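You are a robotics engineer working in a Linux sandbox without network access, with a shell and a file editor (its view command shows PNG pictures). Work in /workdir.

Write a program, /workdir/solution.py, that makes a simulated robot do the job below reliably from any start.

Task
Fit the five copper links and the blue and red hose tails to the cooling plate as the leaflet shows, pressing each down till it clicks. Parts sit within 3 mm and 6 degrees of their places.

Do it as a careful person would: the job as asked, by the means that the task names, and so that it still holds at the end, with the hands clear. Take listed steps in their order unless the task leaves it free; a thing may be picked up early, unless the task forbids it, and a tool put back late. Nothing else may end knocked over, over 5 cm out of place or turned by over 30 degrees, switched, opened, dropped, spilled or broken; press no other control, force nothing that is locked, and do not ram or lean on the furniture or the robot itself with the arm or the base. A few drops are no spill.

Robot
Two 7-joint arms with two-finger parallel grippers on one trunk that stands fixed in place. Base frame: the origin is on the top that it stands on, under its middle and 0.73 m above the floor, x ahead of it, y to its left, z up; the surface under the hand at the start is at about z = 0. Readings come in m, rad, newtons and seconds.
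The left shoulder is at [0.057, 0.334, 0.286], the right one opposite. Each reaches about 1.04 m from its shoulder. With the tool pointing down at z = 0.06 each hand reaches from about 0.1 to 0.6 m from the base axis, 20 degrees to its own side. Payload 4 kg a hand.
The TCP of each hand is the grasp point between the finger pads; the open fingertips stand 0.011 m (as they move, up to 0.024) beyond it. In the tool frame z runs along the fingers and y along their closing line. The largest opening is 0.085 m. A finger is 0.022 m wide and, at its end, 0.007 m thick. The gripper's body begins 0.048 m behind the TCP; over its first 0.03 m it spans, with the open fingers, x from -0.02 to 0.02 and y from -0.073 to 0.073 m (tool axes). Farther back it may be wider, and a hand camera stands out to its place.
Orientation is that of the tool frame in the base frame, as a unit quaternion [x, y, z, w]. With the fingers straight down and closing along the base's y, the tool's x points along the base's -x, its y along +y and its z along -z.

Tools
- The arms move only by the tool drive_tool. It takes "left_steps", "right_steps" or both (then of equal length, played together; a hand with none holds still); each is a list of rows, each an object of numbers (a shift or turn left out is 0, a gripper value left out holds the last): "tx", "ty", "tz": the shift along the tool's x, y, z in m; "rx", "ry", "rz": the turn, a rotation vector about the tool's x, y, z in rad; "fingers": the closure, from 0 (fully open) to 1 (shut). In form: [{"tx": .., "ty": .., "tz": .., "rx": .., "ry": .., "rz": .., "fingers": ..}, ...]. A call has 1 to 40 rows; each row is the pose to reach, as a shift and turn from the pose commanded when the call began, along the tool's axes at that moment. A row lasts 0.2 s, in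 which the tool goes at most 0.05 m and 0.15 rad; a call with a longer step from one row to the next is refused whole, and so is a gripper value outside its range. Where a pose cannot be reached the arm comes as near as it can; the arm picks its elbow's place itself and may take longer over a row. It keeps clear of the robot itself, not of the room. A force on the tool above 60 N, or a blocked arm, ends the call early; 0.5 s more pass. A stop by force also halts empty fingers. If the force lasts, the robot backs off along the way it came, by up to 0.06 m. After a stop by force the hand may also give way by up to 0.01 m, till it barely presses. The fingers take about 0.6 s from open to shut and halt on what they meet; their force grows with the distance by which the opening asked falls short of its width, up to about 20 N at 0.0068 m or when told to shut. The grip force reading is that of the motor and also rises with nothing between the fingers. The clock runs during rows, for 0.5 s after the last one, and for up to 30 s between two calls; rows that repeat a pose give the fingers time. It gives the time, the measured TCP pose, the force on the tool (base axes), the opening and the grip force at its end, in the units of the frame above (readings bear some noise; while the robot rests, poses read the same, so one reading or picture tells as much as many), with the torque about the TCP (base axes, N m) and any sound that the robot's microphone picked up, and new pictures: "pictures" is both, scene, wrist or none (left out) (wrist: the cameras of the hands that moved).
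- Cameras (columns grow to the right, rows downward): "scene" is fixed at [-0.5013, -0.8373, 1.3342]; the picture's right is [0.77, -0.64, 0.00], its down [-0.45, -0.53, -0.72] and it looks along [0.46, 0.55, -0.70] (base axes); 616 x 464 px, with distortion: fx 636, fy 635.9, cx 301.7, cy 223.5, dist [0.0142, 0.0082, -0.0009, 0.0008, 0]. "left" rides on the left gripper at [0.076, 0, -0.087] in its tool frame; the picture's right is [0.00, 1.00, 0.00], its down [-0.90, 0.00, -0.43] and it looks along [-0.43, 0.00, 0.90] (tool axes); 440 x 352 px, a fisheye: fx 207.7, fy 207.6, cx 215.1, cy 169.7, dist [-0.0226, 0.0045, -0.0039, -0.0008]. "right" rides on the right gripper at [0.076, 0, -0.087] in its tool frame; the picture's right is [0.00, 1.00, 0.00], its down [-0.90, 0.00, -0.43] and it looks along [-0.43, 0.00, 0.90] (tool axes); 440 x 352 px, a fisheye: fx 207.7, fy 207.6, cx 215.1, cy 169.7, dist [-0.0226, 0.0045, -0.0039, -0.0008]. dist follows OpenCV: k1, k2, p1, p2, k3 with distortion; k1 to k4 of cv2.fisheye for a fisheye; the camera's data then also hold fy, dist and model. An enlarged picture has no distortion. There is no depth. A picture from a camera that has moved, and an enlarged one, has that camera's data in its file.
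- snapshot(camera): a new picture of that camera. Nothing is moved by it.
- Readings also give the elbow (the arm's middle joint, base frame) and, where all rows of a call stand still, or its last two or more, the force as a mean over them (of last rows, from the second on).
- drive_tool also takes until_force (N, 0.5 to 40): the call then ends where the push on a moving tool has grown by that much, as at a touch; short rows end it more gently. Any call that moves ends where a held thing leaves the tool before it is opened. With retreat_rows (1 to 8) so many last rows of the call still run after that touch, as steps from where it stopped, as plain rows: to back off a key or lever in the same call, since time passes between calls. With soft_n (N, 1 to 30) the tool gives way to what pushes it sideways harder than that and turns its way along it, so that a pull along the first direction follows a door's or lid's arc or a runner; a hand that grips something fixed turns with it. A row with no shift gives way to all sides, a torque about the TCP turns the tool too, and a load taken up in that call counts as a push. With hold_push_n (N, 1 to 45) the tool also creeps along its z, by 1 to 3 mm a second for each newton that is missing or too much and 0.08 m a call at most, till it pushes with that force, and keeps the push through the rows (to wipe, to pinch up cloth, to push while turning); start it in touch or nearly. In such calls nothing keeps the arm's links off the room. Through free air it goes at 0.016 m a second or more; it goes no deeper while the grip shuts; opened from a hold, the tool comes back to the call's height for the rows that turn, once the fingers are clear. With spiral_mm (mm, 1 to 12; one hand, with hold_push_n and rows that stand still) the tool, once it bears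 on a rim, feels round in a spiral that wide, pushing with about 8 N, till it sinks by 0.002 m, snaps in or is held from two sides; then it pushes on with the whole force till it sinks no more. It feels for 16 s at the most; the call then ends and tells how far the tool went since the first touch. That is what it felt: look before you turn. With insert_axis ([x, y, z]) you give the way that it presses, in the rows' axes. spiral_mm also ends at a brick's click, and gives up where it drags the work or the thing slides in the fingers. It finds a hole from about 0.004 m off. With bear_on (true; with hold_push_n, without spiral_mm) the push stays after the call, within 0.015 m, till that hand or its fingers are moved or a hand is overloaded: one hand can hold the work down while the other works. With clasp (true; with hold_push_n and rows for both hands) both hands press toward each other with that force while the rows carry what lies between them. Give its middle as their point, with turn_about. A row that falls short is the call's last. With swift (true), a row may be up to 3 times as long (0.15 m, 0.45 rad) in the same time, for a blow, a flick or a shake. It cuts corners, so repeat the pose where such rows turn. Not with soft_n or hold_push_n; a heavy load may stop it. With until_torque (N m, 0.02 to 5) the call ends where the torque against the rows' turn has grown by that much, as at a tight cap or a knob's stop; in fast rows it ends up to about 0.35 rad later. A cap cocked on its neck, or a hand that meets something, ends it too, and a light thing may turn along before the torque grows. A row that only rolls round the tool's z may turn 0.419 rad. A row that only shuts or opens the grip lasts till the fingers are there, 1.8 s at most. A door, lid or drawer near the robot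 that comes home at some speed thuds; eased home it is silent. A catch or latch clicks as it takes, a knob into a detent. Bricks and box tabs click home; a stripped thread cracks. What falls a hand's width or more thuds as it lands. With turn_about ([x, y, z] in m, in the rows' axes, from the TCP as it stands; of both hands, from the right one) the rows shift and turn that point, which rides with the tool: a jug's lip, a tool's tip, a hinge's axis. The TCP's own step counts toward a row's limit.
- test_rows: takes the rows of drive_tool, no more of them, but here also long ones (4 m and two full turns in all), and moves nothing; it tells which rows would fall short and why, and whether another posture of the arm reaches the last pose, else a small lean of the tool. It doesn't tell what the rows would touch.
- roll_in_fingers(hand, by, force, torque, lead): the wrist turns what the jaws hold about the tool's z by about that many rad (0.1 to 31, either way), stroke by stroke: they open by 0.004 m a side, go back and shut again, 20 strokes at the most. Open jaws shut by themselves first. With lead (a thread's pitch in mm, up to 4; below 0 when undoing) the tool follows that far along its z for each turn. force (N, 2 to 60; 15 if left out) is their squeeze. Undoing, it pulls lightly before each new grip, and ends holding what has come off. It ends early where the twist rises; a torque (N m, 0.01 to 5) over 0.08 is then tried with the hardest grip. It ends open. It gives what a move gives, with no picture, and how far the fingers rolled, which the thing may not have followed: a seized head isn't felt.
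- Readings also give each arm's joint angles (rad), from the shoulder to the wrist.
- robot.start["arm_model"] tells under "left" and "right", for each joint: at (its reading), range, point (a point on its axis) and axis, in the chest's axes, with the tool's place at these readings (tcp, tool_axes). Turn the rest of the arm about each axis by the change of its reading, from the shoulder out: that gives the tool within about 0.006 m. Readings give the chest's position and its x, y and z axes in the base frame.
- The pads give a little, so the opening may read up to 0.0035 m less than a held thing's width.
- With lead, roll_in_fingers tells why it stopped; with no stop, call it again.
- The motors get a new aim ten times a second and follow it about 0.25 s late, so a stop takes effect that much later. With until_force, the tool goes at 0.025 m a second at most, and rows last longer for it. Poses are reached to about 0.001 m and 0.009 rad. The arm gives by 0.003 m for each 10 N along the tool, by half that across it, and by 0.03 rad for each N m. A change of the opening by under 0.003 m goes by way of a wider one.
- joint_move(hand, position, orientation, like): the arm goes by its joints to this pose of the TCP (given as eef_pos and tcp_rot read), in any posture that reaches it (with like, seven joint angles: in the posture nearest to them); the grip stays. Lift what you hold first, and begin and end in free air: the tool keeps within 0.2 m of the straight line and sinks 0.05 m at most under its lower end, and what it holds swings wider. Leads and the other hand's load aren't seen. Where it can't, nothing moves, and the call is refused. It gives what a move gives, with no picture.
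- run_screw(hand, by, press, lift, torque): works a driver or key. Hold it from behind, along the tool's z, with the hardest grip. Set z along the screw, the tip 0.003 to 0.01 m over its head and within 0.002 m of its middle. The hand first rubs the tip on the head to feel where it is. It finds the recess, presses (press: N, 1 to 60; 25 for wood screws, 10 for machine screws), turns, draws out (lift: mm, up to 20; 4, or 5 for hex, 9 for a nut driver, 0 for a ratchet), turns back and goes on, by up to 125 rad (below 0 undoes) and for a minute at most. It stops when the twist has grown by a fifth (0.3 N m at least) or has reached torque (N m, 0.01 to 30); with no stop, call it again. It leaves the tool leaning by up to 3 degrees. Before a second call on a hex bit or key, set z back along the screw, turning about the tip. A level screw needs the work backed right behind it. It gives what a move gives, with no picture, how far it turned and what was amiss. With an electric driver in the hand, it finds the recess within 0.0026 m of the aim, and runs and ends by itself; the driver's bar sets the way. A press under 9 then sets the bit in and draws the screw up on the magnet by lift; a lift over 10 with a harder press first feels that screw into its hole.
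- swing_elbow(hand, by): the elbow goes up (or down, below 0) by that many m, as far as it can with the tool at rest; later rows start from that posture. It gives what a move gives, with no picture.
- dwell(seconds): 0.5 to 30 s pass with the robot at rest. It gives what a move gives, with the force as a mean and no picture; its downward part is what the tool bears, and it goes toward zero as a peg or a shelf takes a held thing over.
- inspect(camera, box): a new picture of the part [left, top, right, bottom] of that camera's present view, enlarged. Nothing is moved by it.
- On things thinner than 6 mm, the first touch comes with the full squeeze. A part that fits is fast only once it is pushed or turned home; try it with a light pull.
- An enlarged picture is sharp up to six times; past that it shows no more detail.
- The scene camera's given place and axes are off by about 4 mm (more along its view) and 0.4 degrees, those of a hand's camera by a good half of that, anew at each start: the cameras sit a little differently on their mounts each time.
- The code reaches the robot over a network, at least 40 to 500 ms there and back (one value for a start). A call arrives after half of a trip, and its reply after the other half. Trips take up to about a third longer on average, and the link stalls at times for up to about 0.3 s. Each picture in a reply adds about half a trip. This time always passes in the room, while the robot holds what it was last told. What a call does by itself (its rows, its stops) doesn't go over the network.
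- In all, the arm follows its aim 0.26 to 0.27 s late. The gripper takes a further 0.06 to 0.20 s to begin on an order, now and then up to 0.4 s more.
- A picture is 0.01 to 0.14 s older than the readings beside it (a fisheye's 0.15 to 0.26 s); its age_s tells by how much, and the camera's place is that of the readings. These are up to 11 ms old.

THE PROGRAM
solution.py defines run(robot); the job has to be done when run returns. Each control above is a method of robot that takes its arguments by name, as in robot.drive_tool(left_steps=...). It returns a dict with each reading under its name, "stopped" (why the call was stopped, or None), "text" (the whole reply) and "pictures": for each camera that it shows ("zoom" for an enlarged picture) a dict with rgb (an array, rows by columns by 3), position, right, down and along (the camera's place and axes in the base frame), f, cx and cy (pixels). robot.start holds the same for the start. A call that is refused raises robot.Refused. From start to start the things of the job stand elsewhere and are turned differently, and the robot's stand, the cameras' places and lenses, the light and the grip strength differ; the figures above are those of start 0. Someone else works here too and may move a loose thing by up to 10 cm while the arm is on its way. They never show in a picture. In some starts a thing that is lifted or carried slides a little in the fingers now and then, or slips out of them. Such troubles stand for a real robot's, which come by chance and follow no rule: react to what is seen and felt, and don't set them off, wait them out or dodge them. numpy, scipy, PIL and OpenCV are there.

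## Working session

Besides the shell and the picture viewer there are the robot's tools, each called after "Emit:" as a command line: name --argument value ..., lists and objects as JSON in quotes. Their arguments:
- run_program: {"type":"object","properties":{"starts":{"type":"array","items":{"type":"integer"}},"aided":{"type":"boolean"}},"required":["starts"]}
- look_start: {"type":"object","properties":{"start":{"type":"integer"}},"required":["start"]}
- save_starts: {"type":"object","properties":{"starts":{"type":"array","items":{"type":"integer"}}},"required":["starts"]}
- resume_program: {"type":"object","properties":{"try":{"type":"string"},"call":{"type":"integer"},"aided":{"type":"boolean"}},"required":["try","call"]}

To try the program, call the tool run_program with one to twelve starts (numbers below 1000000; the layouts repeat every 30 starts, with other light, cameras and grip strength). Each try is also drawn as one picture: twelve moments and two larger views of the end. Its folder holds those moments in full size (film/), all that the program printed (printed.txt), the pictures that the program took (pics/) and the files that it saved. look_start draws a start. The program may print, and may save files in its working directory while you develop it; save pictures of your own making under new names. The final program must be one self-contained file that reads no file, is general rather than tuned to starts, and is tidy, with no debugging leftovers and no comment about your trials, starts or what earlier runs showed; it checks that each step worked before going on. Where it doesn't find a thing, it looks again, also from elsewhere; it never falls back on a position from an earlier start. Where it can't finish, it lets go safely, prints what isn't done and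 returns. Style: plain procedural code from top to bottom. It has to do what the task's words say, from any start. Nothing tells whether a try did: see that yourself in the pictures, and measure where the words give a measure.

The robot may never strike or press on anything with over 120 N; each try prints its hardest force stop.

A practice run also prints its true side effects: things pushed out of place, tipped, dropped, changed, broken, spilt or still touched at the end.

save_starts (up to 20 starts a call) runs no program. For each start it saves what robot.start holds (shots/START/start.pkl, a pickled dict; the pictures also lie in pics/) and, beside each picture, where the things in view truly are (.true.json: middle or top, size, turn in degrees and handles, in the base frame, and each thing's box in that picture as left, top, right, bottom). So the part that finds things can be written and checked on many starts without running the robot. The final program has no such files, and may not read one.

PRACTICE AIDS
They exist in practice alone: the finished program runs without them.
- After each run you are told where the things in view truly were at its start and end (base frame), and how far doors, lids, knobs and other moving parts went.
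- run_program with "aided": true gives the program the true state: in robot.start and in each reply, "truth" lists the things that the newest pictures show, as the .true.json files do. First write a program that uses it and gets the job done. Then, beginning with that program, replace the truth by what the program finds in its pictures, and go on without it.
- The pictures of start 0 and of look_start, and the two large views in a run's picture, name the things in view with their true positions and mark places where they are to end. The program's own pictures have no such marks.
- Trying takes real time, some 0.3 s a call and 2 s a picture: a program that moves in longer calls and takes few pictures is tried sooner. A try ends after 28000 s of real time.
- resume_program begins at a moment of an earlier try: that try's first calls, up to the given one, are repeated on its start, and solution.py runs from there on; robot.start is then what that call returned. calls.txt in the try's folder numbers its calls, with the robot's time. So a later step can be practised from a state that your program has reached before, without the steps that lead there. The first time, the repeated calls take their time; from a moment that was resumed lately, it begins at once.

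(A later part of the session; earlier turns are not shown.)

```bash
cd /workdir && cat src/a_head.py src/b_shapes.py src/c_see.py
```

```text
"""Fit five copper links and two hose tails to the cooling plate, in the leaflet's order.

The hand cameras find the plate and the parts. Poses come from fitting a drawn model of a
part to the colours in the pictures. A pose is a 4 x 4 matrix; lengths are in metres.
A part's frame has its origin under the sockets, z up the sockets and x along a link's bar.
"""
from functools import cache
from itertools import combinations, product
from operator import attrgetter
from types import SimpleNamespace

import cv2
import numpy as np
from numpy.linalg import inv, norm
from scipy import ndimage
from scipy.optimize import least_squares
from scipy.spatial.transform import Rotation

# The plate's frame lies on its face, with x away from the robot and y toward the blue mark.
PITCH = 0.046
ROW = 0.034
STUB_TOP = 0.0232
SEAT = 0.0057
FACE_HEIGHT = 0.0488
MARK_RADIUS = 0.017
TUBE = 0.0047
BAR = 0.0545
MARKS = {"blue": (ROW, 2.5 * PITCH, 0), "red": (ROW, -2.5 * PITCH, 0)}
STUBS = np.array([(x, (k - 2.5) * PITCH, 0) for x in (-ROW, ROW) for k in range(6)])
LEAFLET_STEPS = [
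    ("far left link", "link", ROW, PITCH),
    ("far right link", "link", ROW, -PITCH),
    ("blue hose tail", "blue", ROW, 2.5 * PITCH),
    ("red hose tail", "red", ROW, -2.5 * PITCH),
    ("near left link", "link", -ROW, 2 * PITCH),
    ("near middle link", "link", -ROW, 0),
    ("near right link", "link", -ROW, -2 * PITCH),
]

HANDS = ("left", "right")
SIDE = {"left": 1, "right": -1}
OTHER = {"left": "right", "right": "left"}
CRUISE = 0.21
CLEARANCE = 0.025
APPROACH = 0.06
MARGINS = (-0.0015, 0.0015, 0.003, 0.006, 0.01, 0.015)
MARGIN_COSTS = np.array([np.inf, 13, 6, 3, 1.2, 0.4, 0])
COLOUR = {"copper": 0, "brass": 1, "red": 2, "blue": 3}


# ---------------------------------------------------------------- geometry

def frame(at=(0, 0, 0), turn=(0, 0, 0)):
    pose = np.eye(4)
    pose[:3, :3] = Rotation.from_rotvec(turn).as_matrix()
    pose[:3, 3] = at
    return pose


def apply(pose, points):
    return np.asarray(points) @ pose[:3, :3].T + pose[:3, 3]


def rotvec(pose):
    return Rotation.from_matrix(pose[:3, :3]).as_rotvec()


def downward(at, heading, lean=(0, 0, 0)):
    """Tool pose with the fingers down and the camera toward the heading, then leant over."""
    return frame(at, lean) @ frame(turn=(0, 0, heading)) @ frame(turn=(np.pi, 0, 0))


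def heading_of(pose):
    return np.arctan2(pose[..., 1, 0] + pose[..., 0, 1], pose[..., 0, 0] - pose[..., 1, 1])


def tilt_of(pose):
    """Angle between a frame's z and straight up."""
    return np.arccos(np.clip(pose[..., 2, 2], -1, 1))


def middle_of(pose):
    return apply(pose, (0, 0, 0.03))


def raised(pose, height):
    return frame((0, 0, height)) @ pose


def backed(pose, distance):
    return pose @ frame((0, 0, -distance))


def ramp(value, zero, one):
    return np.clip((value - zero) / (one - zero), 0, 1)




# ---------------------------------------------------------------- shapes
# A shape is a list of convex pieces, each given as its corner points and its colour.

def ring(middle, radius, axis=(0, 0, 1), count=20):
    angles = np.linspace(0, 2 * np.pi, count, endpoint=False)[:, None]
    return middle + radius * (np.cos(angles) * (0, 1, 0) + np.sin(angles) * np.cross((0, 1, 0), axis))


def turned(x, *sections):
    """Corner points of a round piece at x, from (height, radius) sections in mm."""
    return np.vstack([ring((x, 0, z / 1000), radius / 1000) for z, radius in sections])


def box(*spans):
    return np.array(list(product(*spans)), float)


def socket_shape(x, sleeve):
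    return [(turned(x, (-0.1, 4.2)), None),
            (turned(x, (0, 8), (3.5, 9)), "brass"),
            (turned(x, (3.5, 9.8), (18.4, 9.8)), sleeve),
            (turned(x, (18.4, 9), (27.3, 9), (29.7, 5.2)), "brass")]


def link_shape():
    shape, bar, bend = [], [], 0.012
    for side in (-1, 1):
        rings = [ring((side * PITCH / 2, 0, 0.0297), TUBE)]
        for angle in np.linspace(0, np.pi / 2, 4):
            out = np.array([side * np.cos(angle), 0, np.sin(angle)])
            middle = (side * (PITCH / 2 - bend), 0, BAR - bend) + bend * out
            rings.append(ring(middle, TUBE, np.cross((0, 1, 0), out)))
        shape += socket_shape(side * PITCH / 2, None)
        shape += [(np.vstack(pair), "copper") for pair in zip(rings, rings[1:])]
        bar.append(rings[-1])
    return shape + [(np.vstack(bar), "copper")]


def tail_shape(colour):
    return socket_shape(0, colour) + [(turned(0, (29.7, 4.8), (46, 4.9), (52.5, 4.2)), "brass"),
                                      (turned(0, (52.5, 3.7)), None)]


def plate_shape():
    shape = [(turned(0, (0, 17)) + place, name) for name, place in MARKS.items()]
    for stub in STUBS:
        shape += [(turned(0, (1, 9), (5, 9)) + stub, "brass"),
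                  (turned(0, (5, 5), (23, 5)) + stub, "brass")]
    return shape


def placed(shape, pose):
    return [(apply(pose, points), colour) for points, colour in shape]


def corners(shape):
    return np.vstack([points for points, _ in shape])


def fingertip(width):
    """How far the fingertips stand beyond the TCP at an opening."""
    return 0.024 - 0.93 * (0.057 - np.sqrt(0.057 ** 2 - (width / 2 - 0.005) ** 2))


def finger_shape(width):
    tip, inner = fingertip(width), width / 2
    sections = [box((-x, x), (inner, outer), (z,)) for x, outer, z in [
        (0.011, inner + 0.007, tip), (0.011, inner + 0.008, tip - 0.008),
        (0.012, inner + 0.013, tip - 0.015), (0.014, inner + 0.02, tip - 0.038),
        (0.02, inner + 0.031, tip - 0.051), (0.02, 0.073, -0.055), (0.02, 0.073, -0.09)]]
    return [(np.vstack(pair) * (1, side, 1), None)
            for pair in zip(sections, sections[1:]) for side in (-1, 1)]


@cache
def hand_points(width, opening):
    """Points over the whole hand, with the room that the fingers take as they shut on a width."""
    pieces = [points + (0, 0, fingertip(width) - fingertip(opening)) for points, _ in finger_shape(opening)]
    pieces += [box((-0.023, 0.023), (-0.075, 0.075), (-0.08, -0.05)),
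               box((0.02, 0.1), (-0.027, 0.027), (-0.125, -0.07)),
               box((0, 0.085), (-0.048, 0.048), (-0.175, -0.135))]
    lines = [np.linspace(a, b, int(norm(a - b) / 0.006) + 2) for points in pieces for a, b in combinations(points, 2)]
    points = np.vstack(pieces + lines + [ring((0, 0, z), 0.049) for z in np.arange(-0.35, -0.075, 0.01)])
    cell = np.where(points[:, 2:] > -0.04, 0.004, 0.012)
    return points[np.unique(np.floor(points / cell), axis=0, return_index=True)[1]]


def kit_shape():
    """The table, the board with its lip, the plate's body and the leaflet, in the plate's frame."""
    boxes = [box((-2, 2), (-2, 2), (-FACE_HEIGHT,)),
             box((-0.1, 0.16), (-0.36, 0.36), (0.012 - FACE_HEIGHT,)),
             box((0.152, 0.16), (-0.36, 0.36), (0.036 - FACE_HEIGHT,)),
             box((-0.06, 0.06), (-0.145, 0.145), (0,))]
    boxes += [box((0.2 + z / 2, 0.4), (-0.3, 0.3), (z - FACE_HEIGHT,)) for z in np.arange(0.01, 0.28, 0.01)]
    boxes += [box((0.21 + z, 0.4), (-0.55, 0.55), (z - FACE_HEIGHT,)) for z in np.arange(0.02, 0.15, 0.02)]
    return [(points, None) for points in boxes]


def robot_shape(job):
    feet = [ring((*job.shoulder[hand][:2], 0.16), 0.047) for hand in HANDS]
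    mast = [box((-0.1, 0.075), (-0.025, 0.025), (0.105,)), ring((0, 0, 0.06), 0.05), ring((0, 0, 0.3), 0.025)]
    return [(points, None) for points in feet + mast]


def relief(shape):
    """Map of the heights of a shape, seen from above."""
    heights = np.zeros(MAP_SIZE, np.float32)
    for points, _ in sorted(shape, key=lambda piece: piece[0][:, 2].max()):
        corners = np.round((points[:, :2] - MAP_CORNER) / MAP_STEP * 16).astype(np.int32)
        cv2.fillConvexPoly(heights, cv2.convexHull(corners[:, ::-1].copy()), points[:, 2].max(), cv2.LINE_8, 4)
    return heights


def look_up(grid, corner, step, points):
    """Values of a grid at the cells nearest to the points."""
    cells = np.rint((points[..., :len(corner)] - corner) / step).astype(np.int32)
    return grid[tuple(np.clip(cells[..., k], 0, grid.shape[k] - 1) for k in range(len(corner)))]


def height_over(heights, points):
    return points[..., 2] - look_up(heights, MAP_CORNER, MAP_STEP, points)


MAP_CORNER, MAP_STEP, MAP_SIZE = (-0.2, -0.8), 0.0015, (750, 1070)
KIT_SHAPE = kit_shape()
SHAPES = {"link": link_shape(), "blue": tail_shape("blue"), "red": tail_shape("red")}
PLATE_SHAPE = plate_shape()
# ---------------------------------------------------------------- pictures

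def given_pose(picture):
    pose = np.eye(4)
    pose[:3] = np.c_[picture["right"], picture["down"], picture["along"], picture["position"]]
    return pose


def project(lens, pose, points):
    """Pixels of base frame points for a camera at the pose."""
    seen = (np.asarray(points) - pose[:3, 3]) @ pose[:3, :3]
    if lens.get("model") == "fisheye":
        radius = np.hypot(seen[..., 0], seen[..., 1]) + 1e-9
        angle = np.minimum(np.arctan2(radius, seen[..., 2]), 1.5)
        scale = angle * np.polyval([*lens["dist"][::-1], 1], angle * angle) / radius
    else:
        scale = 1 / np.maximum(seen[..., 2], 1e-3)
    focal = (lens["f"], lens.get("fy", lens["f"]))
    return seen[..., :2] * scale[..., None] * focal + (lens["cx"] - 0.5, lens["cy"] - 0.5)


def camera_pose(job, view):
    return given_pose(view) @ job.correction[view["hand"]]


def sample(image, pixels):
    """Image values at a two-dimensional array of pixels; zero outside."""
    return cv2.remap(image, pixels.astype(np.float32), None, cv2.INTER_LINEAR)


def white_balance(views):
    """Gains that make the bright surfaces of the work area grey."""
    pixels = np.vstack([view["rgb"][20:200, 110:330].reshape(-1, 3) for view in views]) + 1.0
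    pixels = pixels[pixels.max(1) < 245]
    pixels = pixels[pixels.sum(1) > np.percentile(pixels.sum(1), 60)]
    return (1 / np.median(pixels / pixels.mean(1, keepdims=True), 0)).astype(np.float32)


def colours(job, view, pale=0.0):
    """How much each pixel looks like copper, brass, red and blue; pale admits blurred ones."""
    rgb = view["rgb"] * job.gain[view["hand"]]
    hue, _, bright = cv2.split(cv2.cvtColor(rgb, cv2.COLOR_RGB2HSV))
    hue = (hue + 60) % 360 - 60
    vivid = (bright - rgb.min(2)) / (bright + 12) + pale
    return np.dstack([
        ramp(hue, 9, 15) * ramp(hue, 33, 27) * ramp(vivid, 0.28, 0.48),
        ramp(hue, 29, 36) * ramp(hue, 75, 62) * ramp(vivid, 0.42, 0.58),
        ramp(hue, -35, -20) * ramp(hue, 15, 9) * ramp(vivid, 0.28, 0.48),
        ramp(hue, 200, 210) * ramp(hue, 260, 245) * ramp(vivid, 0.28, 0.48),
    ])


def colour_cloud(job, views, corner, size, step):
    """A grid of points and, for each, the colours on which the wide views agree."""
    points = np.moveaxis(np.indices(size), 0, -1) * step + corner
    flat = points.reshape(size[0], -1, 3)
    total, count = 0, 0.05
    for view in views:
        pixels = project(view, camera_pose(job, view), flat)
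        weight = sample(view["clear"], pixels) * (0.3 / norm(flat - view["position"], axis=2)) ** 3
        total += sample(np.sqrt(view["colours"]), pixels) * weight[..., None]
        count += weight
    return points, np.moveaxis(total / count[..., None], -1, 0).reshape(4, *size) ** 2


def prepare_wide(job, view):
    """Add the colours of small things, and the mask of what the fingers do not hide."""
    view["colours"] = cv2.morphologyEx(colours(job, view, 0.12), cv2.MORPH_TOPHAT,
                                       np.ones((31, 31), np.uint8))
    rows, columns = np.indices(view["rgb"].shape[:2])
    across, down = (columns - view["cx"]) / view["f"], (rows - view["cy"]) / view["f"]
    free = (down < 0.12) | ((abs(across) < 0.26) & (down < 0.5))
    view["clear"] = (free & (np.hypot(across, down) < 1.0)).astype(np.float32)


# ---------------------------------------------------------------- the plate

def find_plate(job, views):
    """Rough pose of the plate from its blue and red marks, or None."""
    step = 0.002
    points, cloud = colour_cloud(job, views, (0.1, -0.45, FACE_HEIGHT), (250, 450, 1), step)
    radius = norm(np.indices((27, 27)) - 13, axis=0) * step
    ring = (radius > 0.009) & (radius < MARK_RADIUS)
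    around = (radius > 0.02) & (radius < 0.026)
    peaks = []
    for name in MARKS:
        match = cv2.filter2D(cloud[COLOUR[name], ..., 0], -1, ring / ring.sum() - around / around.sum())
        best = (match == ndimage.maximum_filter(match, 15)) & (match > 0.2)
        peaks.append(list(zip(match[best], points[best, 0])))
    pairs = [(a + b, blue, red) for (a, blue), (b, red) in product(*peaks)
             if abs(norm(blue - red) - 5 * PITCH) < 0.015]
    if not pairs:
        return None
    _, blue, red = max(pairs, key=lambda pair: pair[0])
    yaw = np.arctan2(red[0] - blue[0], blue[1] - red[1])
    return frame((blue + red) / 2, (0, 0, yaw)) @ frame((-ROW, 0, 0))


def mark_pixel(job, view, name):
    """Pixel of the middle of a round mark, from a circle fitted to its rim, or None."""
    rgb = view["rgb"] * job.gain[view["hand"]]
    tint = rgb[..., 0 if name == "red" else 2] - rgb[..., 1]
    pose = camera_pose(job, view)
    angles = np.linspace(0, 2 * np.pi, 90, endpoint=False)
    rays = np.c_[np.cos(angles), np.sin(angles), 0 * angles]
    middle = apply(job.plate, MARKS[name])
    for width in (0.008, 0.006, 0.004, 0.003):
        radii = MARK_RADIUS + np.linspace(-width, width, 61)
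        strip = sample(tint, project(view, pose, middle + rays[:, None] * radii[:, None]))
        inside, outside = np.percentile(strip[:, :20], 60), np.median(strip[:, -10:])
        if inside - outside < 15:
            return None
        share = ramp((strip - outside) / (inside - outside), 0.25, 0.75)
        share = np.maximum.accumulate(share[:, ::-1], axis=1)
        rim = radii[0] + 2 * width * share.mean(1)
        circle = least_squares(lambda c: rays[:, :2] @ c[:2] + c[2] - rim, (0, 0, MARK_RADIUS),
                               loss="cauchy", f_scale=width / 20, x_scale=1e-3)
        middle = middle + (*circle.x[:2], 0)
    if np.mean(abs(circle.fun) < 0.0004) < 0.55:
        return None
    return project(view, pose, middle)


def calibrate(job, views):
    """Refine the plate's pose and both cameras' mounts together; true if the views agree."""
    seen = [(view, name, mark_pixel(job, view, name)) for view in views for name in MARKS]
    seen = [entry for entry in seen if entry[2] is not None]

    def unpack(x):
        mounts = {"left": frame(x[4:7], x[7:10]), "right": frame(x[10:13], x[13:16])}
        return job.plate @ frame(x[:3], (0, 0, x[3])), mounts

    def misfit(x):
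        plate, mounts = unpack(x)
        off = [project(view, given_pose(view) @ mounts[view["hand"]], apply(plate, MARKS[name])) - pixel
               for view, name, pixel in seen]
        return np.r_[np.ravel(off) / 0.2, x[4:] / np.tile(np.repeat([0.003, 0.005], 3), 2)]

    if any(sum(entry[0]["hand"] == hand for entry in seen) < 6 for hand in HANDS):
        return False
    best = least_squares(misfit, np.zeros(16), loss="soft_l1", x_scale=1e-3)
    job.plate, job.correction = unpack(best.x)
    job.calibration = (len(seen), np.sqrt(np.mean(best.fun[:-12] ** 2)) * 0.2)  # dev
    return np.median(abs(best.fun[:-12])) < 3
```

```bash
cd /workdir && cat src/d_fit.py src/e_find.py
```

```text
# ---------------------------------------------------------------- fitting a part to close views

def draw(job, view, shape, solid=False):
    """Picture of a shape's four colours, or of its outline if solid, as the view would see it."""
    image = np.zeros(view["colours"].shape, np.uint8)
    if not shape:
        return image
    pose = camera_pose(job, view)
    points = corners(shape)
    ends = np.cumsum([0] + [len(points) for points, _ in shape])
    pixels = np.rint(np.clip(project(view, pose, points), -5000, 5000) * 16).astype(np.int32)
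    distance = np.add.reduceat(norm(points - pose[:3, 3], axis=1), ends[:-1]) / np.diff(ends)
    ahead = np.minimum.reduceat((points - pose[:3, 3]) @ pose[:3, 2], ends[:-1]) > 0.01
    for k in np.argsort(-distance):
        if ahead[k]:
            paint = [255 * (solid or shape[k][1] == name) for name in COLOUR]
            cv2.fillConvexPoly(image, cv2.convexHull(pixels[ends[k]:ends[k + 1]]), paint, cv2.LINE_8, 4)
    return image


def soften(image, sigma):
    small = cv2.resize(image, None, fx=0.25, fy=0.25, interpolation=cv2.INTER_AREA)
    return cv2.GaussianBlur(small.astype(np.float32), (0, 0), sigma / 4)


def outline(job, view, shape, grow):
    """Mask of the pixels within so many pixels of a shape."""
    outside = 255 - draw(job, view, shape, solid=True)[..., 0]
    return cv2.distanceTransform(outside, cv2.DIST_L2, 3) <= grow


def comparable(job, view, shape, others, grow):
    """Mask of the pixels round a shape at which neither the fingers nor other things show."""
    scene = [(points, "copper") for points, _ in shape] + [(points, None) for points, _ in others]
    shown = (draw(job, view, scene)[..., 0] > 0) | ~outline(job, view, others, 2)
    return (shown & (view["clear"] > 0.5) & outline(job, view, shape, grow))[..., None]


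def pixels_per_mm(view, point):
    return view["f"] / norm(point - view["position"]) / 1000


def fit_part(job, kind, guess, views, others, blurs=(3, 1.5, 0.7), trust=0.02, pivot=frame((0, 0, 0.03))):
    """Pose at which the drawn part best matches the views, and the match (0 to 1) in each.

    The blurs are in mm. Trust is the pull toward the guess, along and about the pivot's axes,
    which settles what the views leave open.
    """
    shape = SHAPES[kind]
    scales = [pixels_per_mm(view, guess[:3, 3]) for view in views]

    def pose_of(x):
        return guess @ pivot @ frame(x[:3] / 1000, x[3:] / 30) @ inv(pivot)

    def drawn(x, masks, blur):
        pieces = placed(shape, pose_of(x))
        return [soften(draw(job, view, pieces) * mask, blur * scale) / (255 * scale)
                for view, mask, scale in zip(views, masks, scales)]

    x = np.zeros(6)
    for blur in blurs:
        masks = [comparable(job, view, placed(shape, pose_of(x)), others, 3 * blur * scale)
                 for view, scale in zip(views, scales)]
        goal = [soften(view["colours"] * mask, blur * scale) / scale
                for view, mask, scale in zip(views, masks, scales)]

        def misfit(x):
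            return np.concatenate([(a - b).ravel() for a, b in zip(drawn(x, masks, blur), goal)])

        for _ in range(6):
            steps = np.eye(6) * blur / 2
            slope = np.array([misfit(x + step) - misfit(x - step) for step in steps]) / blur
            change = np.linalg.solve(slope @ slope.T + trust * np.eye(6), -slope @ misfit(x) - trust * x)
            x += change * min(1, 2 * blur / (norm(change) + 1e-9))
            if norm(change) < blur / 10:
                break
    match = [2 * np.sum(a * b) / (np.sum(a * a + b * b) + 1e-6) * min(1, 4 * a.sum() / (whole.sum() + 1e-6))
             for a, b, whole in zip(drawn(x, masks, blur), goal, drawn(x, [1] * len(views), blur))]
    return pose_of(x), np.array(match)


# ---------------------------------------------------------------- finding the loose parts

def parts_shape(parts):
    return [piece for part in parts for piece in placed(SHAPES[part.kind], part.pose)]


def known_shape(job, but=None):
    """The plate's marks and stubs, the fitted parts and the loose ones found so far."""
    return placed(PLATE_SHAPE, job.plate) + parts_shape(part for part in job.fitted + job.loose if part is not but)


def probes(kind):
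    """Groups of points in a part, each with the colour that should be seen there."""
    brass = np.vstack([ring((0, 0, 0.025), 0.005, count=6), ring((0, 0, 0.001), 0.006, count=3)])
    if kind != "link":
        return [(ring((0, 0, 0.011), 0.007, count=6), kind), (brass, "brass"),
                (box((0,), (0,), (0.034, 0.04, 0.046)), "brass")]
    tube = np.array([(0.005, 0, BAR), (0.013, 0, BAR), (0.02, 0, 0.051), (0.023, 0, 0.044), (0.023, 0, 0.037)])
    return [(points * (side, 1, 1), colour) for side in (-1, 1)
            for points, colour in ((tube, "copper"), (brass + (PITCH / 2, 0, 0), "brass"))]


def search_part(job, cloud, ground, kind, anchor, tilts):
    """Rough pose of a part that has its own colour at the anchor, by a narrowing random search."""
    groups, random, pivot = probes(kind), job.random, np.array([0, 0, 0.03])
    balls = box((-PITCH / 2, PITCH / 2) if kind == "link" else (0,), (0,), (0.01, 0.048))
    radii = np.where(balls[:, 2] < 0.02, 0.01, 0.005)

    def score(places, turns):
        def spread(points):
            return np.einsum("nij,kj->nki", turns.as_matrix(), points - pivot) + places[:, None]
        found = [look_up(cloud[COLOUR[colour]], anchor - 0.06, 0.003, spread(points)).mean(1)
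                 for points, colour in groups]
        gap = np.min(height_over(ground, spread(balls)) - radii, axis=1)
        return np.exp(np.log(np.array(found) + 0.03).mean(0)) / (1 + (gap / 0.015) ** 2)

    count = 2000
    angles = random.uniform((0, tilts[0], 0), (2 * np.pi, tilts[1], 2 * np.pi), (count, 3))
    turns = Rotation.from_euler("ZXZ", np.maximum(angles, 0))
    places = anchor - turns.apply(random.choice(groups[0][0], count) - pivot)
    for noise in (1, 0.8, 0.6, 0.4, 0.3, 0.2):
        best = np.tile(np.argsort(-score(places, turns))[:50], 20)
        places = places[best] + random.normal(0, 0.004 * noise, (len(best), 3))
        turns = Rotation.from_rotvec(random.normal(0, 0.15 * noise, (len(best), 3))) * turns[best]
    best = np.argmax(score(places, turns))
    return frame(places[best], turns[best].as_rotvec()) @ frame(-pivot)


def plumbed(pose):
    """The pose made upright if it nearly is."""
    if tilt_of(pose) > 0.16:
        return pose
    spin = np.arctan2(pose[1, 0] - pose[0, 1], pose[0, 0] + pose[1, 1])
    return frame(middle_of(pose) - (0, 0, 0.03), (0, 0, spin))


def cut_out(job, view, point):
    """The part of a view round a point, brought to a common scale."""
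    gain = 1.6 / pixels_per_mm(view, point)
    shift = 80 - gain * project(view, camera_pose(job, view), point)
    cut = {name: cv2.warpAffine(view[name], np.c_[gain * np.eye(2), shift], (160, 160))
           for name in ("colours", "clear")}
    return dict(view, **cut, f=gain * view["f"], fy=gain * view.get("fy", view["f"]),
                cx=gain * view["cx"] + shift[0], cy=gain * view["cy"] + shift[1])


def unexplained(job, views):
    """The views with the known things left out."""
    return [dict(view, clear=view["clear"] * ~outline(job, view, known_shape(job), 1.5)) for view in views]


def ground_map(job):
    return relief(placed(KIT_SHAPE[:4], job.plate) + known_shape(job))


def anchors(job, views, kind, corner, size):
    """Points in a region that have a kind's own colour and brass close by, the likeliest first."""
    points, cloud = colour_cloud(job, unexplained(job, views), corner, size, 0.006)
    promise = ndimage.gaussian_filter(cloud[COLOUR[probes(kind)[0][1]]], 0.7)
    promise *= ndimage.maximum_filter(cloud[COLOUR["brass"]], 11)
    promise *= abs(height_over(ground_map(job), points) - 0.02) < 0.05
    peaks = (promise == ndimage.maximum_filter(promise, 5)) & (promise > 0.01)
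    return points[peaks][np.argsort(-promise[peaks])]


def identify(job, views, kind, anchor, bands):
    """The part that best explains the colour at an anchor, tried in bands of tilt, with its match."""
    best = SimpleNamespace(kind=kind, pose=frame(anchor - (0, 0, 0.03)), match=0)
    views = [view for view in views
             if sample(view["clear"], project(view, camera_pose(job, view), [[anchor]])).item() > 0.5]
    views = sorted(views, key=lambda view: norm(anchor - view["position"]))[:4]
    if len(views) < 2:
        return best
    cloud = colour_cloud(job, unexplained(job, views), anchor - 0.06, (41, 41, 41), 0.003)[1]
    if cloud[COLOUR[probes(kind)[0][1]], 20, 20, 20] < 0.04:
        return best
    ground, others = ground_map(job), known_shape(job)
    for tilts in bands:
        pose = search_part(job, cloud, ground, kind, anchor, tilts)
        cuts = [cut_out(job, view, middle_of(pose)) for view in views]
        pose, match = fit_part(job, kind, pose, cuts, others, blurs=(3, 2))
        apart = all(norm(middle_of(pose) - middle_of(part.pose)) > 0.012 for part in job.fitted + job.loose)
        if apart and np.median(match) > best.match:
            best.pose, best.match = plumbed(pose), np.median(match)
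        if best.match > 0.88:
            break
    job.tried.append(best)  # dev
    return best


def missing(job, kind):
    """Whether fewer parts of a kind are known than the leaflet calls for."""
    known = [part.kind for part in job.fitted + job.loose]
    return known.count(kind) < [step[1] for step in LEAFLET_STEPS].count(kind)


def find_parts(job, views):
    """Note the loose parts that the wide views show clearly; returns the doubtful sightings."""
    doubts = []
    for kind in SHAPES:
        for anchor in anchors(job, views, kind, (0, -0.66, 0.002), (105, 220, 22)) if missing(job, kind) else []:
            if not missing(job, kind) or sum(doubt.kind == kind for doubt in doubts) > 7:
                break
            part = identify(job, views, kind, anchor, [(-1.2, 1.9), (1, np.pi)])
            if part.match > 0.85:
                job.loose.append(part)
            elif part.match and all(norm((part.pose - doubt.pose)[:3, 3]) > 0.03 for doubt in doubts):
                doubts.append(part)
    return sorted(doubts, key=lambda part: -part.match)


def find_closely(job, views, kind, point):
    """Note a part of this kind if close views of a spot show one."""
    bands = [(-0.5, 0.8), (0.8, 1.4), (1.4, 1.9), (1.9, 2.5), (2.5, np.pi)]
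    corner = (point[0] - 0.06, point[1] - 0.06, 0.002)
    parts = [identify(job, views, kind, anchor, bands) for anchor in anchors(job, views, kind, corner, (21, 21, 24))[:2]]
    job.loose += sorted([part for part in parts if part.match > 0.72], key=lambda part: -part.match)[:1]
```

```bash
cd /workdir && cat src/f_move.py src/g_plan.py
```

```text
# ---------------------------------------------------------------- moving the arms

def tool_pose(job, hand):
    return frame(job.state[hand + "_eef_pos"], Rotation.from_quat(job.state[hand + "_tcp_rot"]).as_rotvec())


def wrist_of(job, hand, pose):
    """The wrist's place from the shoulder, its bearing, and the hand's twist from that bearing."""
    out = pose[..., :3, 3] - 0.31 * pose[..., :3, 2] - job.shoulder[hand]
    bearing = np.arctan2(out[..., 1], out[..., 0])
    return out, bearing, (heading_of(pose) - bearing + np.pi) % (2 * np.pi) - np.pi


def off_shoulder(job, hand, pose):
    """The pose, shifted outward if the wrist would come too near to the shoulder."""
    out = wrist_of(job, hand, pose)[0]
    least = np.sqrt(max(0.252 ** 2 - out[2] ** 2, 0.16 ** 2))
    return frame(out * (1, 1, 0) * max(least / norm(out[:2]) - 1, 0)) @ pose


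def route(job, hand, stops, pace=1.0):
    """Poses along the stops, turning the hand the way round that its last joint allows."""
    poses = []
    for pair in zip(stops, stops[1:]):
        headings = [sum(wrist_of(job, hand, pose)[1:]) for pose in pair]
        first, last = (np.r_[pose[:3, 3], heading, rotvec(pose @ inv(downward((0, 0, 0), heading)))]
                       for pose, heading in zip(pair, headings))
        way = last - first
        count = max(norm(way[:3]) / 0.036, (abs(way[3]) + norm(way[4:])) / 0.135) / pace
        speeds = np.ones(int(count) + 1) if pace > 1 else np.r_[0.4, np.ones(int(count)), 0.6, 0.25]
        for share in np.cumsum(speeds) / speeds.sum():
            at = first + share * way
            poses.append(off_shoulder(job, hand, downward(at[:3], at[3], at[4:])))
    return poses


def rows_for(start, poses, opening=None):
    """Rows for the poses, with turns that run on past half a turn."""
    rows, last = [], np.zeros(3)
    for step in inv(start) @ np.array(poses):
        turn = rotvec(step)
        last = min(turn, turn * (1 - 2 * np.pi / (norm(turn) + 1e-9)), key=lambda turn: norm(turn - last))
        rows.append(dict(zip(("tx", "ty", "tz", "rx", "ry", "rz"), map(float, [*step[:3, 3], *last]))))
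    return rows if opening is None else [dict(row, fingers=1 - opening / 0.085) for row in rows]


def drive(job, hand, poses, opening=None, **options):
    """Play the poses; true if nothing stopped the arm."""
    start = tool_pose(job, hand)
    for k in range(0, len(poses), 22):
        rows = rows_for(start, poses[k:k + 22], opening)
        try:
            job.state = job.robot.drive_tool(**{hand + "_steps": rows}, **options)
        except job.robot.Refused:
            return False
        if job.state["stopped"]:
            return False
        start = poses[k:k + 22][-1]
    return True


def move(job, hand, stops, opening=None, **options):
    """Go through the stops and come to rest; true if the last one was reached."""
    poses = route(job, hand, [tool_pose(job, hand)] + stops)
    done = drive(job, hand, poses + poses[-1:] * 3, opening, **options)
    return done and norm((tool_pose(job, hand) - poses[-1])[:3, 3]) < 0.006


def creep(job, hand, goal, force, step=0.005):
    """Go slowly to a pose close by; true if it got there without meeting the force."""
    start = tool_pose(job, hand)
    way = inv(start) @ goal
    count = int(max(norm(way[:3, 3]) / step, norm(rotvec(way)) / 0.03)) + 1
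    poses = [start @ frame(share * way[:3, 3], share * rotvec(way)) for share in np.arange(1, count + 1) / count]
    return drive(job, hand, poses + [goal], until_force=force)


def set_fingers(job, hand, opening):
    drive(job, hand, [tool_pose(job, hand)] * 3, opening)


def cruising(pose):
    return raised(pose, max(CRUISE - pose[2, 3], 0))


def swing(job, hand, goal):
    """Rise, then go by the joints to a pose in free air, elbow up; true if the arm got there."""
    here, goal = tool_pose(job, hand), off_shoulder(job, hand, goal)
    if here[2, 3] < CRUISE - 0.02:
        move(job, hand, [cruising(here)])
    _, bearing, twist = wrist_of(job, hand, goal)
    like = [-SIDE[hand] * bearing, 0.2, 0, 1.9, 0, 1, -SIDE[hand] * twist]
    try:
        job.state = job.robot.joint_move(hand=hand, position=goal[:3, 3].tolist(), like=list(map(float, like)),
                                         orientation=Rotation.from_matrix(goal[:3, :3]).as_quat().tolist())
    except job.robot.Refused:
        return False
    return not job.state["stopped"]


def park(job, hand, clear_of=()):
    """Put a hand beside the work, where its camera sees the plate, clear of the other hand's poses."""
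    side = SIDE[hand]
    taken = [side * backed(pose, back)[1, 3] + 0.28 for pose in clear_of for back in (0, 0.3)]
    place = np.array([job.plate[0, 3] + 0.06, side * min(max([side * job.plate[1, 3] + 0.37] + taken), 0.6), 0.26])
    goal = downward(place, 0, (-0.6 * side, 0, 0))
    if norm(tool_pose(job, hand)[:3, 3] - place) > 0.02 and not swing(job, hand, goal):
        move(job, hand, [cruising(tool_pose(job, hand)), goal])


def within_reach(job, hand, stops, opening):
    here = tool_pose(job, hand)
    rows = rows_for(here, route(job, hand, [here] + stops, pace=4), opening)
    try:
        text = job.robot.test_rows(**{hand + "_steps": rows})["text"]
    except job.robot.Refused:
        return False
    return "fall short" not in text


# ---------------------------------------------------------------- looking

def close_view(job, hand, point, radius=0.06):
    """An enlarged picture round a point, with its colours and without the fingers."""
    wide = job.robot.start["pictures"][hand]
    pose = tool_pose(job, hand) @ job.mount[hand]
    size = np.array(wide["rgb"].shape[1::-1])
    half = np.clip(radius / norm(point - pose[:3, 3]) * wide["f"], 37, 150)
    pixel = np.clip(project(wide, pose, point), half, size - half)
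    area = [int(value) for value in (*(pixel - half), *(pixel + half))]
    view = dict(job.robot.inspect(camera=hand, box=area)["pictures"]["zoom"], hand=hand)
    view["colours"] = colours(job, view)
    fingers = [piece for side in HANDS
               for piece in placed(finger_shape(job.state[side + "_grip_width"])[:6], tool_pose(job, side))]
    view["clear"] = (~outline(job, view, fingers, 0)).astype(np.float32)
    return view


def tour(job, hand, poses):
    """Visit the poses with the open hand, and pause at each."""
    park(job, OTHER[hand], poses)
    swing(job, hand, cruising(poses[0]))
    for pose in poses:
        move(job, hand, [pose], 0.085)
        yield


def wide_views(job, hand):
    """Wide pictures of a hand's half of the table, from other places each time."""
    places = np.array([(0.33, 0.47), (0.22, 0.37), (0.21, 0.09), (0.41, 0.05), (0.3, 0.2), (0.41, 0.31)])
    shifts = job.random.uniform(-1, 1, (6, 3)) * (0.03, 0.06, 0.7) * (job.gain is not None)
    poses = [downward((*(place * (1, SIDE[hand]) + shift[:2]), 0.23), shift[2]) for place, shift in zip(places, shifts)]
    return [dict(job.robot.snapshot(camera=hand)["pictures"][hand], hand=hand) for _ in tour(job, hand, poses)]


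def spot_views(job, point):
    """Enlarged pictures of a spot from four places round it."""
    hand = "left" if point[1] > job.plate[1, 3] else "right"
    places = point[:2] + np.array([(0, 0.13), (-0.16, 0), (0, -0.13), (0.04, 0)]) * (1, SIDE[hand])
    places = np.clip(places + job.random.uniform(-0.02, 0.02, (4, 2)), (0.15, -0.58), (0.42, 0.58))
    poses = [downward((*place, 0.2), 0) for place in places]
    return [close_view(job, hand, point, 0.09) for _ in tour(job, hand, poses)]


def plate_views(job, hand):
    """Enlarged pictures of the plate from three sides and from the hand's parking place."""
    middle = job.plate[:3, 3]
    poses = [downward(middle + (-0.01, 0, height), SIDE[hand] * heading)
             for height, heading in [(0.2, 1.4), (0.16, 0), (0.155, -1.57)]]
    views = [close_view(job, hand, middle, 0.14) for _ in tour(job, hand, poses)]
    park(job, hand)
    job.state = job.robot.dwell(seconds=0.6)
    return views + [close_view(job, hand, middle, 0.1)]


def survey(job):
    """Look over the whole table; find the plate if it is not yet known, and the loose parts."""
    views = [view for hand in HANDS for view in wide_views(job, hand)]
    job.gain = job.gain or {hand: white_balance([view for view in views if view["hand"] == hand]) for hand in HANDS}
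    for view in views:
        prepare_wide(job, view)
    plate = None if job.calibrated else find_plate(job, views)
    if plate is not None:
        job.plate = plate
        job.calibrated = calibrate(job, [view for hand in HANDS[::-1] for view in plate_views(job, hand)])
    job.loose = []
    doubts = find_parts(job, views) if job.calibrated else []
    dev_survey(job, views, 'survey')  # dev
    for doubt in doubts:
        if missing(job, doubt.kind):
            views = spot_views(job, middle_of(doubt.pose))
            find_closely(job, views, doubt.kind, middle_of(doubt.pose))
            dev_survey(job, views, 'spot', kind=doubt.kind, point=middle_of(doubt.pose))  # dev


# ---------------------------------------------------------------- choosing a grip and a place

def both_ways(*degrees):
    return np.radians(sorted({side * angle for angle in degrees for side in (-1, 1)}))


def pinches(kind):
    """Ways to close the pads on a bar, a barb or a socket: point, turns, depth, width and cost."""
    pitches = both_ways(0, 15, 28, 42)
    if kind == "link":
        for roll, pitch, (depth, cost) in product(both_ways(0, 15, 28, 42, 57, 65, 80, 98, 115, 135), pitches,
                                                  ((0.02, 0), (0.009, 1.5), (0.0045, 3), (0.0025, 4))):
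            yield (0, 0, BAR), (roll, 0, pitch), depth, 2 * TUBE, cost + 2 * abs(pitch) + 3 * min(abs(roll), 0.8)
    else:
        for pitch in pitches:
            for tips, cost in ((0.032, 0), (0.04 - 0.005 * abs(pitch), 2)):
                yield (0, 0, tips + 0.008 * np.tan(abs(pitch))), (0, np.pi / 2, pitch), 0, 0.01, cost + 2 * abs(pitch)
        for pitch in both_ways(65, 80, 98, 115):
            yield (0, 0, 0.044), (0, np.pi / 2, pitch), (0.006 - 0.011 * abs(np.cos(pitch))) / abs(np.sin(pitch)), 0.01, 3
    x, spins = (PITCH / 2, np.radians(np.arange(0, 360, 30))) if kind == "link" else (0, [np.pi / 2])
    for spin, pitch in product(spins, both_ways(0, 20, 40, 57, 65, 80, 98, 115, 135, 158, 179)):
        depths = [(0.01, 0.8)]
        if abs(np.sin(pitch)) > 0.8:
            depths += [((past - 0.011 * abs(np.cos(pitch))) / abs(np.sin(pitch)), 4 - 400 * past)
                       for past in (0.0075, 0.0055)]
        for depth, cost in depths:
            yield (x, 0, 0.0145), (0, spin, pitch), depth, 0.0196, cost + abs(np.cos(spin))


def make_grips(kind):
    """The grips in which the fingers touch nothing else of the part, grouped by their opening."""
    groups, points = {}, corners(SHAPES[kind])
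    for point, (roll, spin, pitch), depth, width, cost in pinches(kind):
        pose = frame(point, (roll, 0, 0)) @ downward((0, 0, 0), spin) @ frame(turn=(0, pitch, 0))
        axis = (1, 0, 0) if point[2] == BAR else (0, 0, 1)
        pinch = np.eye(4)
        pinch[:3] = np.c_[axis, pose[:3, 1], np.cross(axis, pose[:3, 1]), point]
        x, y, z = apply(inv(pose), points).T
        swept = (abs(x) < 0.013) & (z < depth + 0.002) & (abs(y) > width / 2 + 0.0005)
        beside = np.min(abs(y[swept]) - np.interp(depth - z[swept], (0, 0.015, 0.04), (0.008, 0.014, 0.021)), initial=1)
        slant = np.pi - tilt_of(pose)
        aims = ["lie"] + ["stand"] * int(slant < 1.2) + ["seat"] * int(slant < 0.55 and point[2] > 0.03)
        for room, extra in ((0.02, 0), (0.009, 1.5)):
            if beside > (width + room) / 2:
                groups.setdefault(width + room, []).append(SimpleNamespace(
                    pose=backed(pose, fingertip(width) - depth), pinch=pinch, width=width,
                    opening=width + room, cost=cost + extra, aims=aims))
    return list(groups.values())


def slant_of(grip):
    """Angle between the fingers and the part's sockets."""
    return np.pi - tilt_of(grip.pose)


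def spun(kind, pose):
    """The poses in which a part looks the same as in this one."""
    up = pose[2, :3] + 0.01 * pose[0, :3]
    angles = (0, np.pi) if kind == "link" else np.arctan2(-up[0], up[1]) + np.arange(24) * np.pi / 12
    return np.array([pose @ frame(turn=(0, 0, angle)) for angle in angles])


def surroundings(job, part):
    """Height maps of everything but this part, spread sideways by each of the margins."""
    heights = relief(placed(KIT_SHAPE, job.plate) + robot_shape(job) + known_shape(job, part))
    maps = []
    for margin in MARGINS:
        disc = cv2.getStructuringElement(cv2.MORPH_ELLIPSE, (2 * round(abs(margin) / MAP_STEP) + 1,) * 2)
        maps.append(cv2.dilate(heights, disc) if margin > 0 else cv2.erode(heights, disc) + margin)
    return np.dstack(maps)


def pose_costs(job, hand, tools, grip, heights):
    """How awkward each tool pose is for the arm and how tight for the hand; infinite if impossible."""
    out, _, twist = wrist_of(job, hand, tools)
    reach, lean = norm(out, axis=1), np.pi - tilt_of(tools)
    inward = -np.sum(tools[:, :2, 2] * out[:, :2], axis=1) / norm(out[:, :2], axis=1)
    bend = np.arcsin(np.clip(inward, -1, 1)) + np.interp(reach, (0.25, 0.5, 0.72), (0.3, 1, 1.5)) + out[:, 2] / reach
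    costs = (2 * ramp(reach, 0.55, 0.72) + 2 * ramp(reach, 0.3, 0.25) + 0.1 * abs(twist)
             + 3 * ramp(abs(twist), 1.9, 2.8) + 0.5 * lean + 3 * ramp(bend, 1.7, 2.2))
    costs[(abs(reach - 0.487) > 0.233) | (abs(twist) > 2.8) | (lean > 1.2) | (bend > 2.2) | (out[:, 0] < -0.05)] = np.inf
    for failed in job.failures[hand]:
        costs += 4 * ramp(norm((tools - failed) * (1, 1, 1, 10), axis=(1, 2)), 1.2, 0.2)
    usable = np.isfinite(costs)
    points = hand_points(grip.width, grip.opening)
    points = np.vstack([points, points[::3] - (0, 0, APPROACH / 2), points[::3] - (0, 0, APPROACH)])
    points = points @ tools[usable, :3, :3].transpose(0, 2, 1) + tools[usable, None, :3, 3]
    free = (points[..., 2:] - 0.001 > look_up(heights, MAP_CORNER, MAP_STEP, points)).all(1)
    costs[usable] += MARGIN_COSTS[free.sum(1)]
    return costs


def free_spots(heights, near):
    """Open, level places to set a part down, with a cost each."""
    level = cv2.morphologyEx(heights, cv2.MORPH_GRADIENT, np.ones((3, 3), np.uint8)) < 0.001
    room = cv2.distanceTransform(level.astype(np.uint8), cv2.DIST_L2, 3) * MAP_STEP
    spots = box(np.arange(0.22, 0.43, 0.02), np.arange(-0.45, 0.46, 0.02), (0,))
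    spots[:, 2] = look_up(heights, MAP_CORNER, MAP_STEP, spots)
    room = look_up(room, MAP_CORNER, MAP_STEP, spots)
    costs = 6 * ramp(room, 0.08, 0.04) + 4 * norm(spots - near, axis=1) + 2 * (spots[:, 2] < 0.006)
    costs[(room < 0.042) | (spots[:, 2] > 0.02)] = np.inf
    chosen = []
    while np.isfinite(costs.min()) and len(chosen) < 8:
        best = np.argmin(costs)
        chosen.append((spots[best], costs[best]))
        costs[norm(spots - spots[best], axis=1) < 0.07] = np.inf
    return chosen


def resting(job, part, turns, heights):
    """Poses in which the part, turned in these ways, touches down at a free spot, and their costs."""
    poses, costs = [], []
    for turn, (spot, cost) in product(turns, free_spots(heights[..., 1], part.pose[:3, 3])):
        rest = frame(turn=turn) @ frame((0, 0, -0.03))
        rest = raised(rest, -apply(rest, corners(SHAPES[part.kind]))[:, 2].min())
        poses += [frame(spot, (0, 0, heading)) @ rest for heading in np.arange(12) * np.pi / 6]
        costs += [cost] * 12
    return np.reshape(poses, (-1, 4, 4)), np.array(costs)


def places_for(job, part, aim, seat, heights):
    """Poses that a part may be brought to, and their costs: on its seat, standing or lying.

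    To lie, it is laid flat where it can be stood up afterwards, or else left to topple.
    """
    if aim == "seat":
        poses = spun(part.kind, seat)
        return poses, np.zeros(len(poses))
    if aim == "stand":
        return resting(job, part, [(0, 0, 0)], heights)
    tilt = 1.71 if part.kind == "link" else 1.6
    flat, costs = resting(job, part, [(tilt, 0, 0), (-tilt, 0, 0)], heights)
    raisers = [grip for group in GRIPS[part.kind] for grip in group
               if 1.1 < slant_of(grip) < 1.2 and 0.9 < grip.cost < 1.1]
    costs += np.min([pose_costs(job, hand, flat @ frame(turn=(0, 0, spin)) @ grip.pose, grip, heights)
                     for hand in HANDS for spin in (0, np.pi) for grip in raisers], axis=0)
    propped, more = resting(job, part, [rotvec(part.pose)], heights)
    return np.vstack([flat, raised(propped, 0.006)]), np.r_[costs, more + 5]


def plan_for(job, part, aim, seat):
    """The cheapest way to take a part and bring it to the aim."""
    heights = surroundings(job, part)
    starts, plans = spun(part.kind, part.pose), []
    for hand, group in product(HANDS, GRIPS[part.kind]):
        grips = [grip for grip in group if aim in grip.aims]
        if grips:
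            tools = starts[:, None] @ np.array([grip.pose for grip in grips])
            costs = pose_costs(job, hand, tools.reshape(-1, 4, 4), grips[0], heights).reshape(len(starts), -1)
            plans += [SimpleNamespace(part=part, aim=aim, hand=hand, grip=grip, start=starts[np.argmin(column)],
                                      cost=grip.cost + column.min()) for grip, column in zip(grips, costs.T)]
    best = SimpleNamespace(cost=np.inf)
    places, costs = places_for(job, part, aim, seat, heights)
    for plan in sorted(plans, key=by_cost)[:200]:
        if plan.cost + costs.min(initial=np.inf) >= best.cost:
            break
        leave = costs + pose_costs(job, plan.hand, places @ plan.grip.pose, plan.grip, heights)
        plan.place, plan.cost = places[np.argmin(leave)], plan.cost + leave.min()
        best = min(best, plan, key=by_cost)
    return best


def best_plan(job, kind, seat):
    """The next move toward seating a part of this kind, or None.

    Loose parts on the plate go first. A part that cannot go straight to its seat is stood up in
    the open; one that cannot be stood up is laid in the open; failing that, a neighbour makes way.
    """
    own = [part for part in job.loose if part.kind == kind]
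    on_plate = [part for part in job.loose
                if np.all(abs(apply(inv(job.plate), middle_of(part.pose))[:2]) < (0.07, 0.155))]
    near = [part for part in job.loose if any(0 < norm((part.pose - other.pose)[:3, 3]) < 0.1 for other in own)]
    plans = [SimpleNamespace(cost=np.inf)]
    for parts, limit in ((on_plate, 25), (own, 12), (near, 12)):
        for aim, most in (("seat", 11), ("stand", 11), ("lie", limit)):
            plans += [plan_for(job, part, aim, seat) for part in parts if aim != "seat" or part.kind == kind]
            best = min(plans, key=by_cost)
            if best.cost < most:
                return best
    return best if best.cost < 30 else None


by_cost = attrgetter("cost")
GRIPS = {kind: make_grips(kind) for kind in SHAPES}
```

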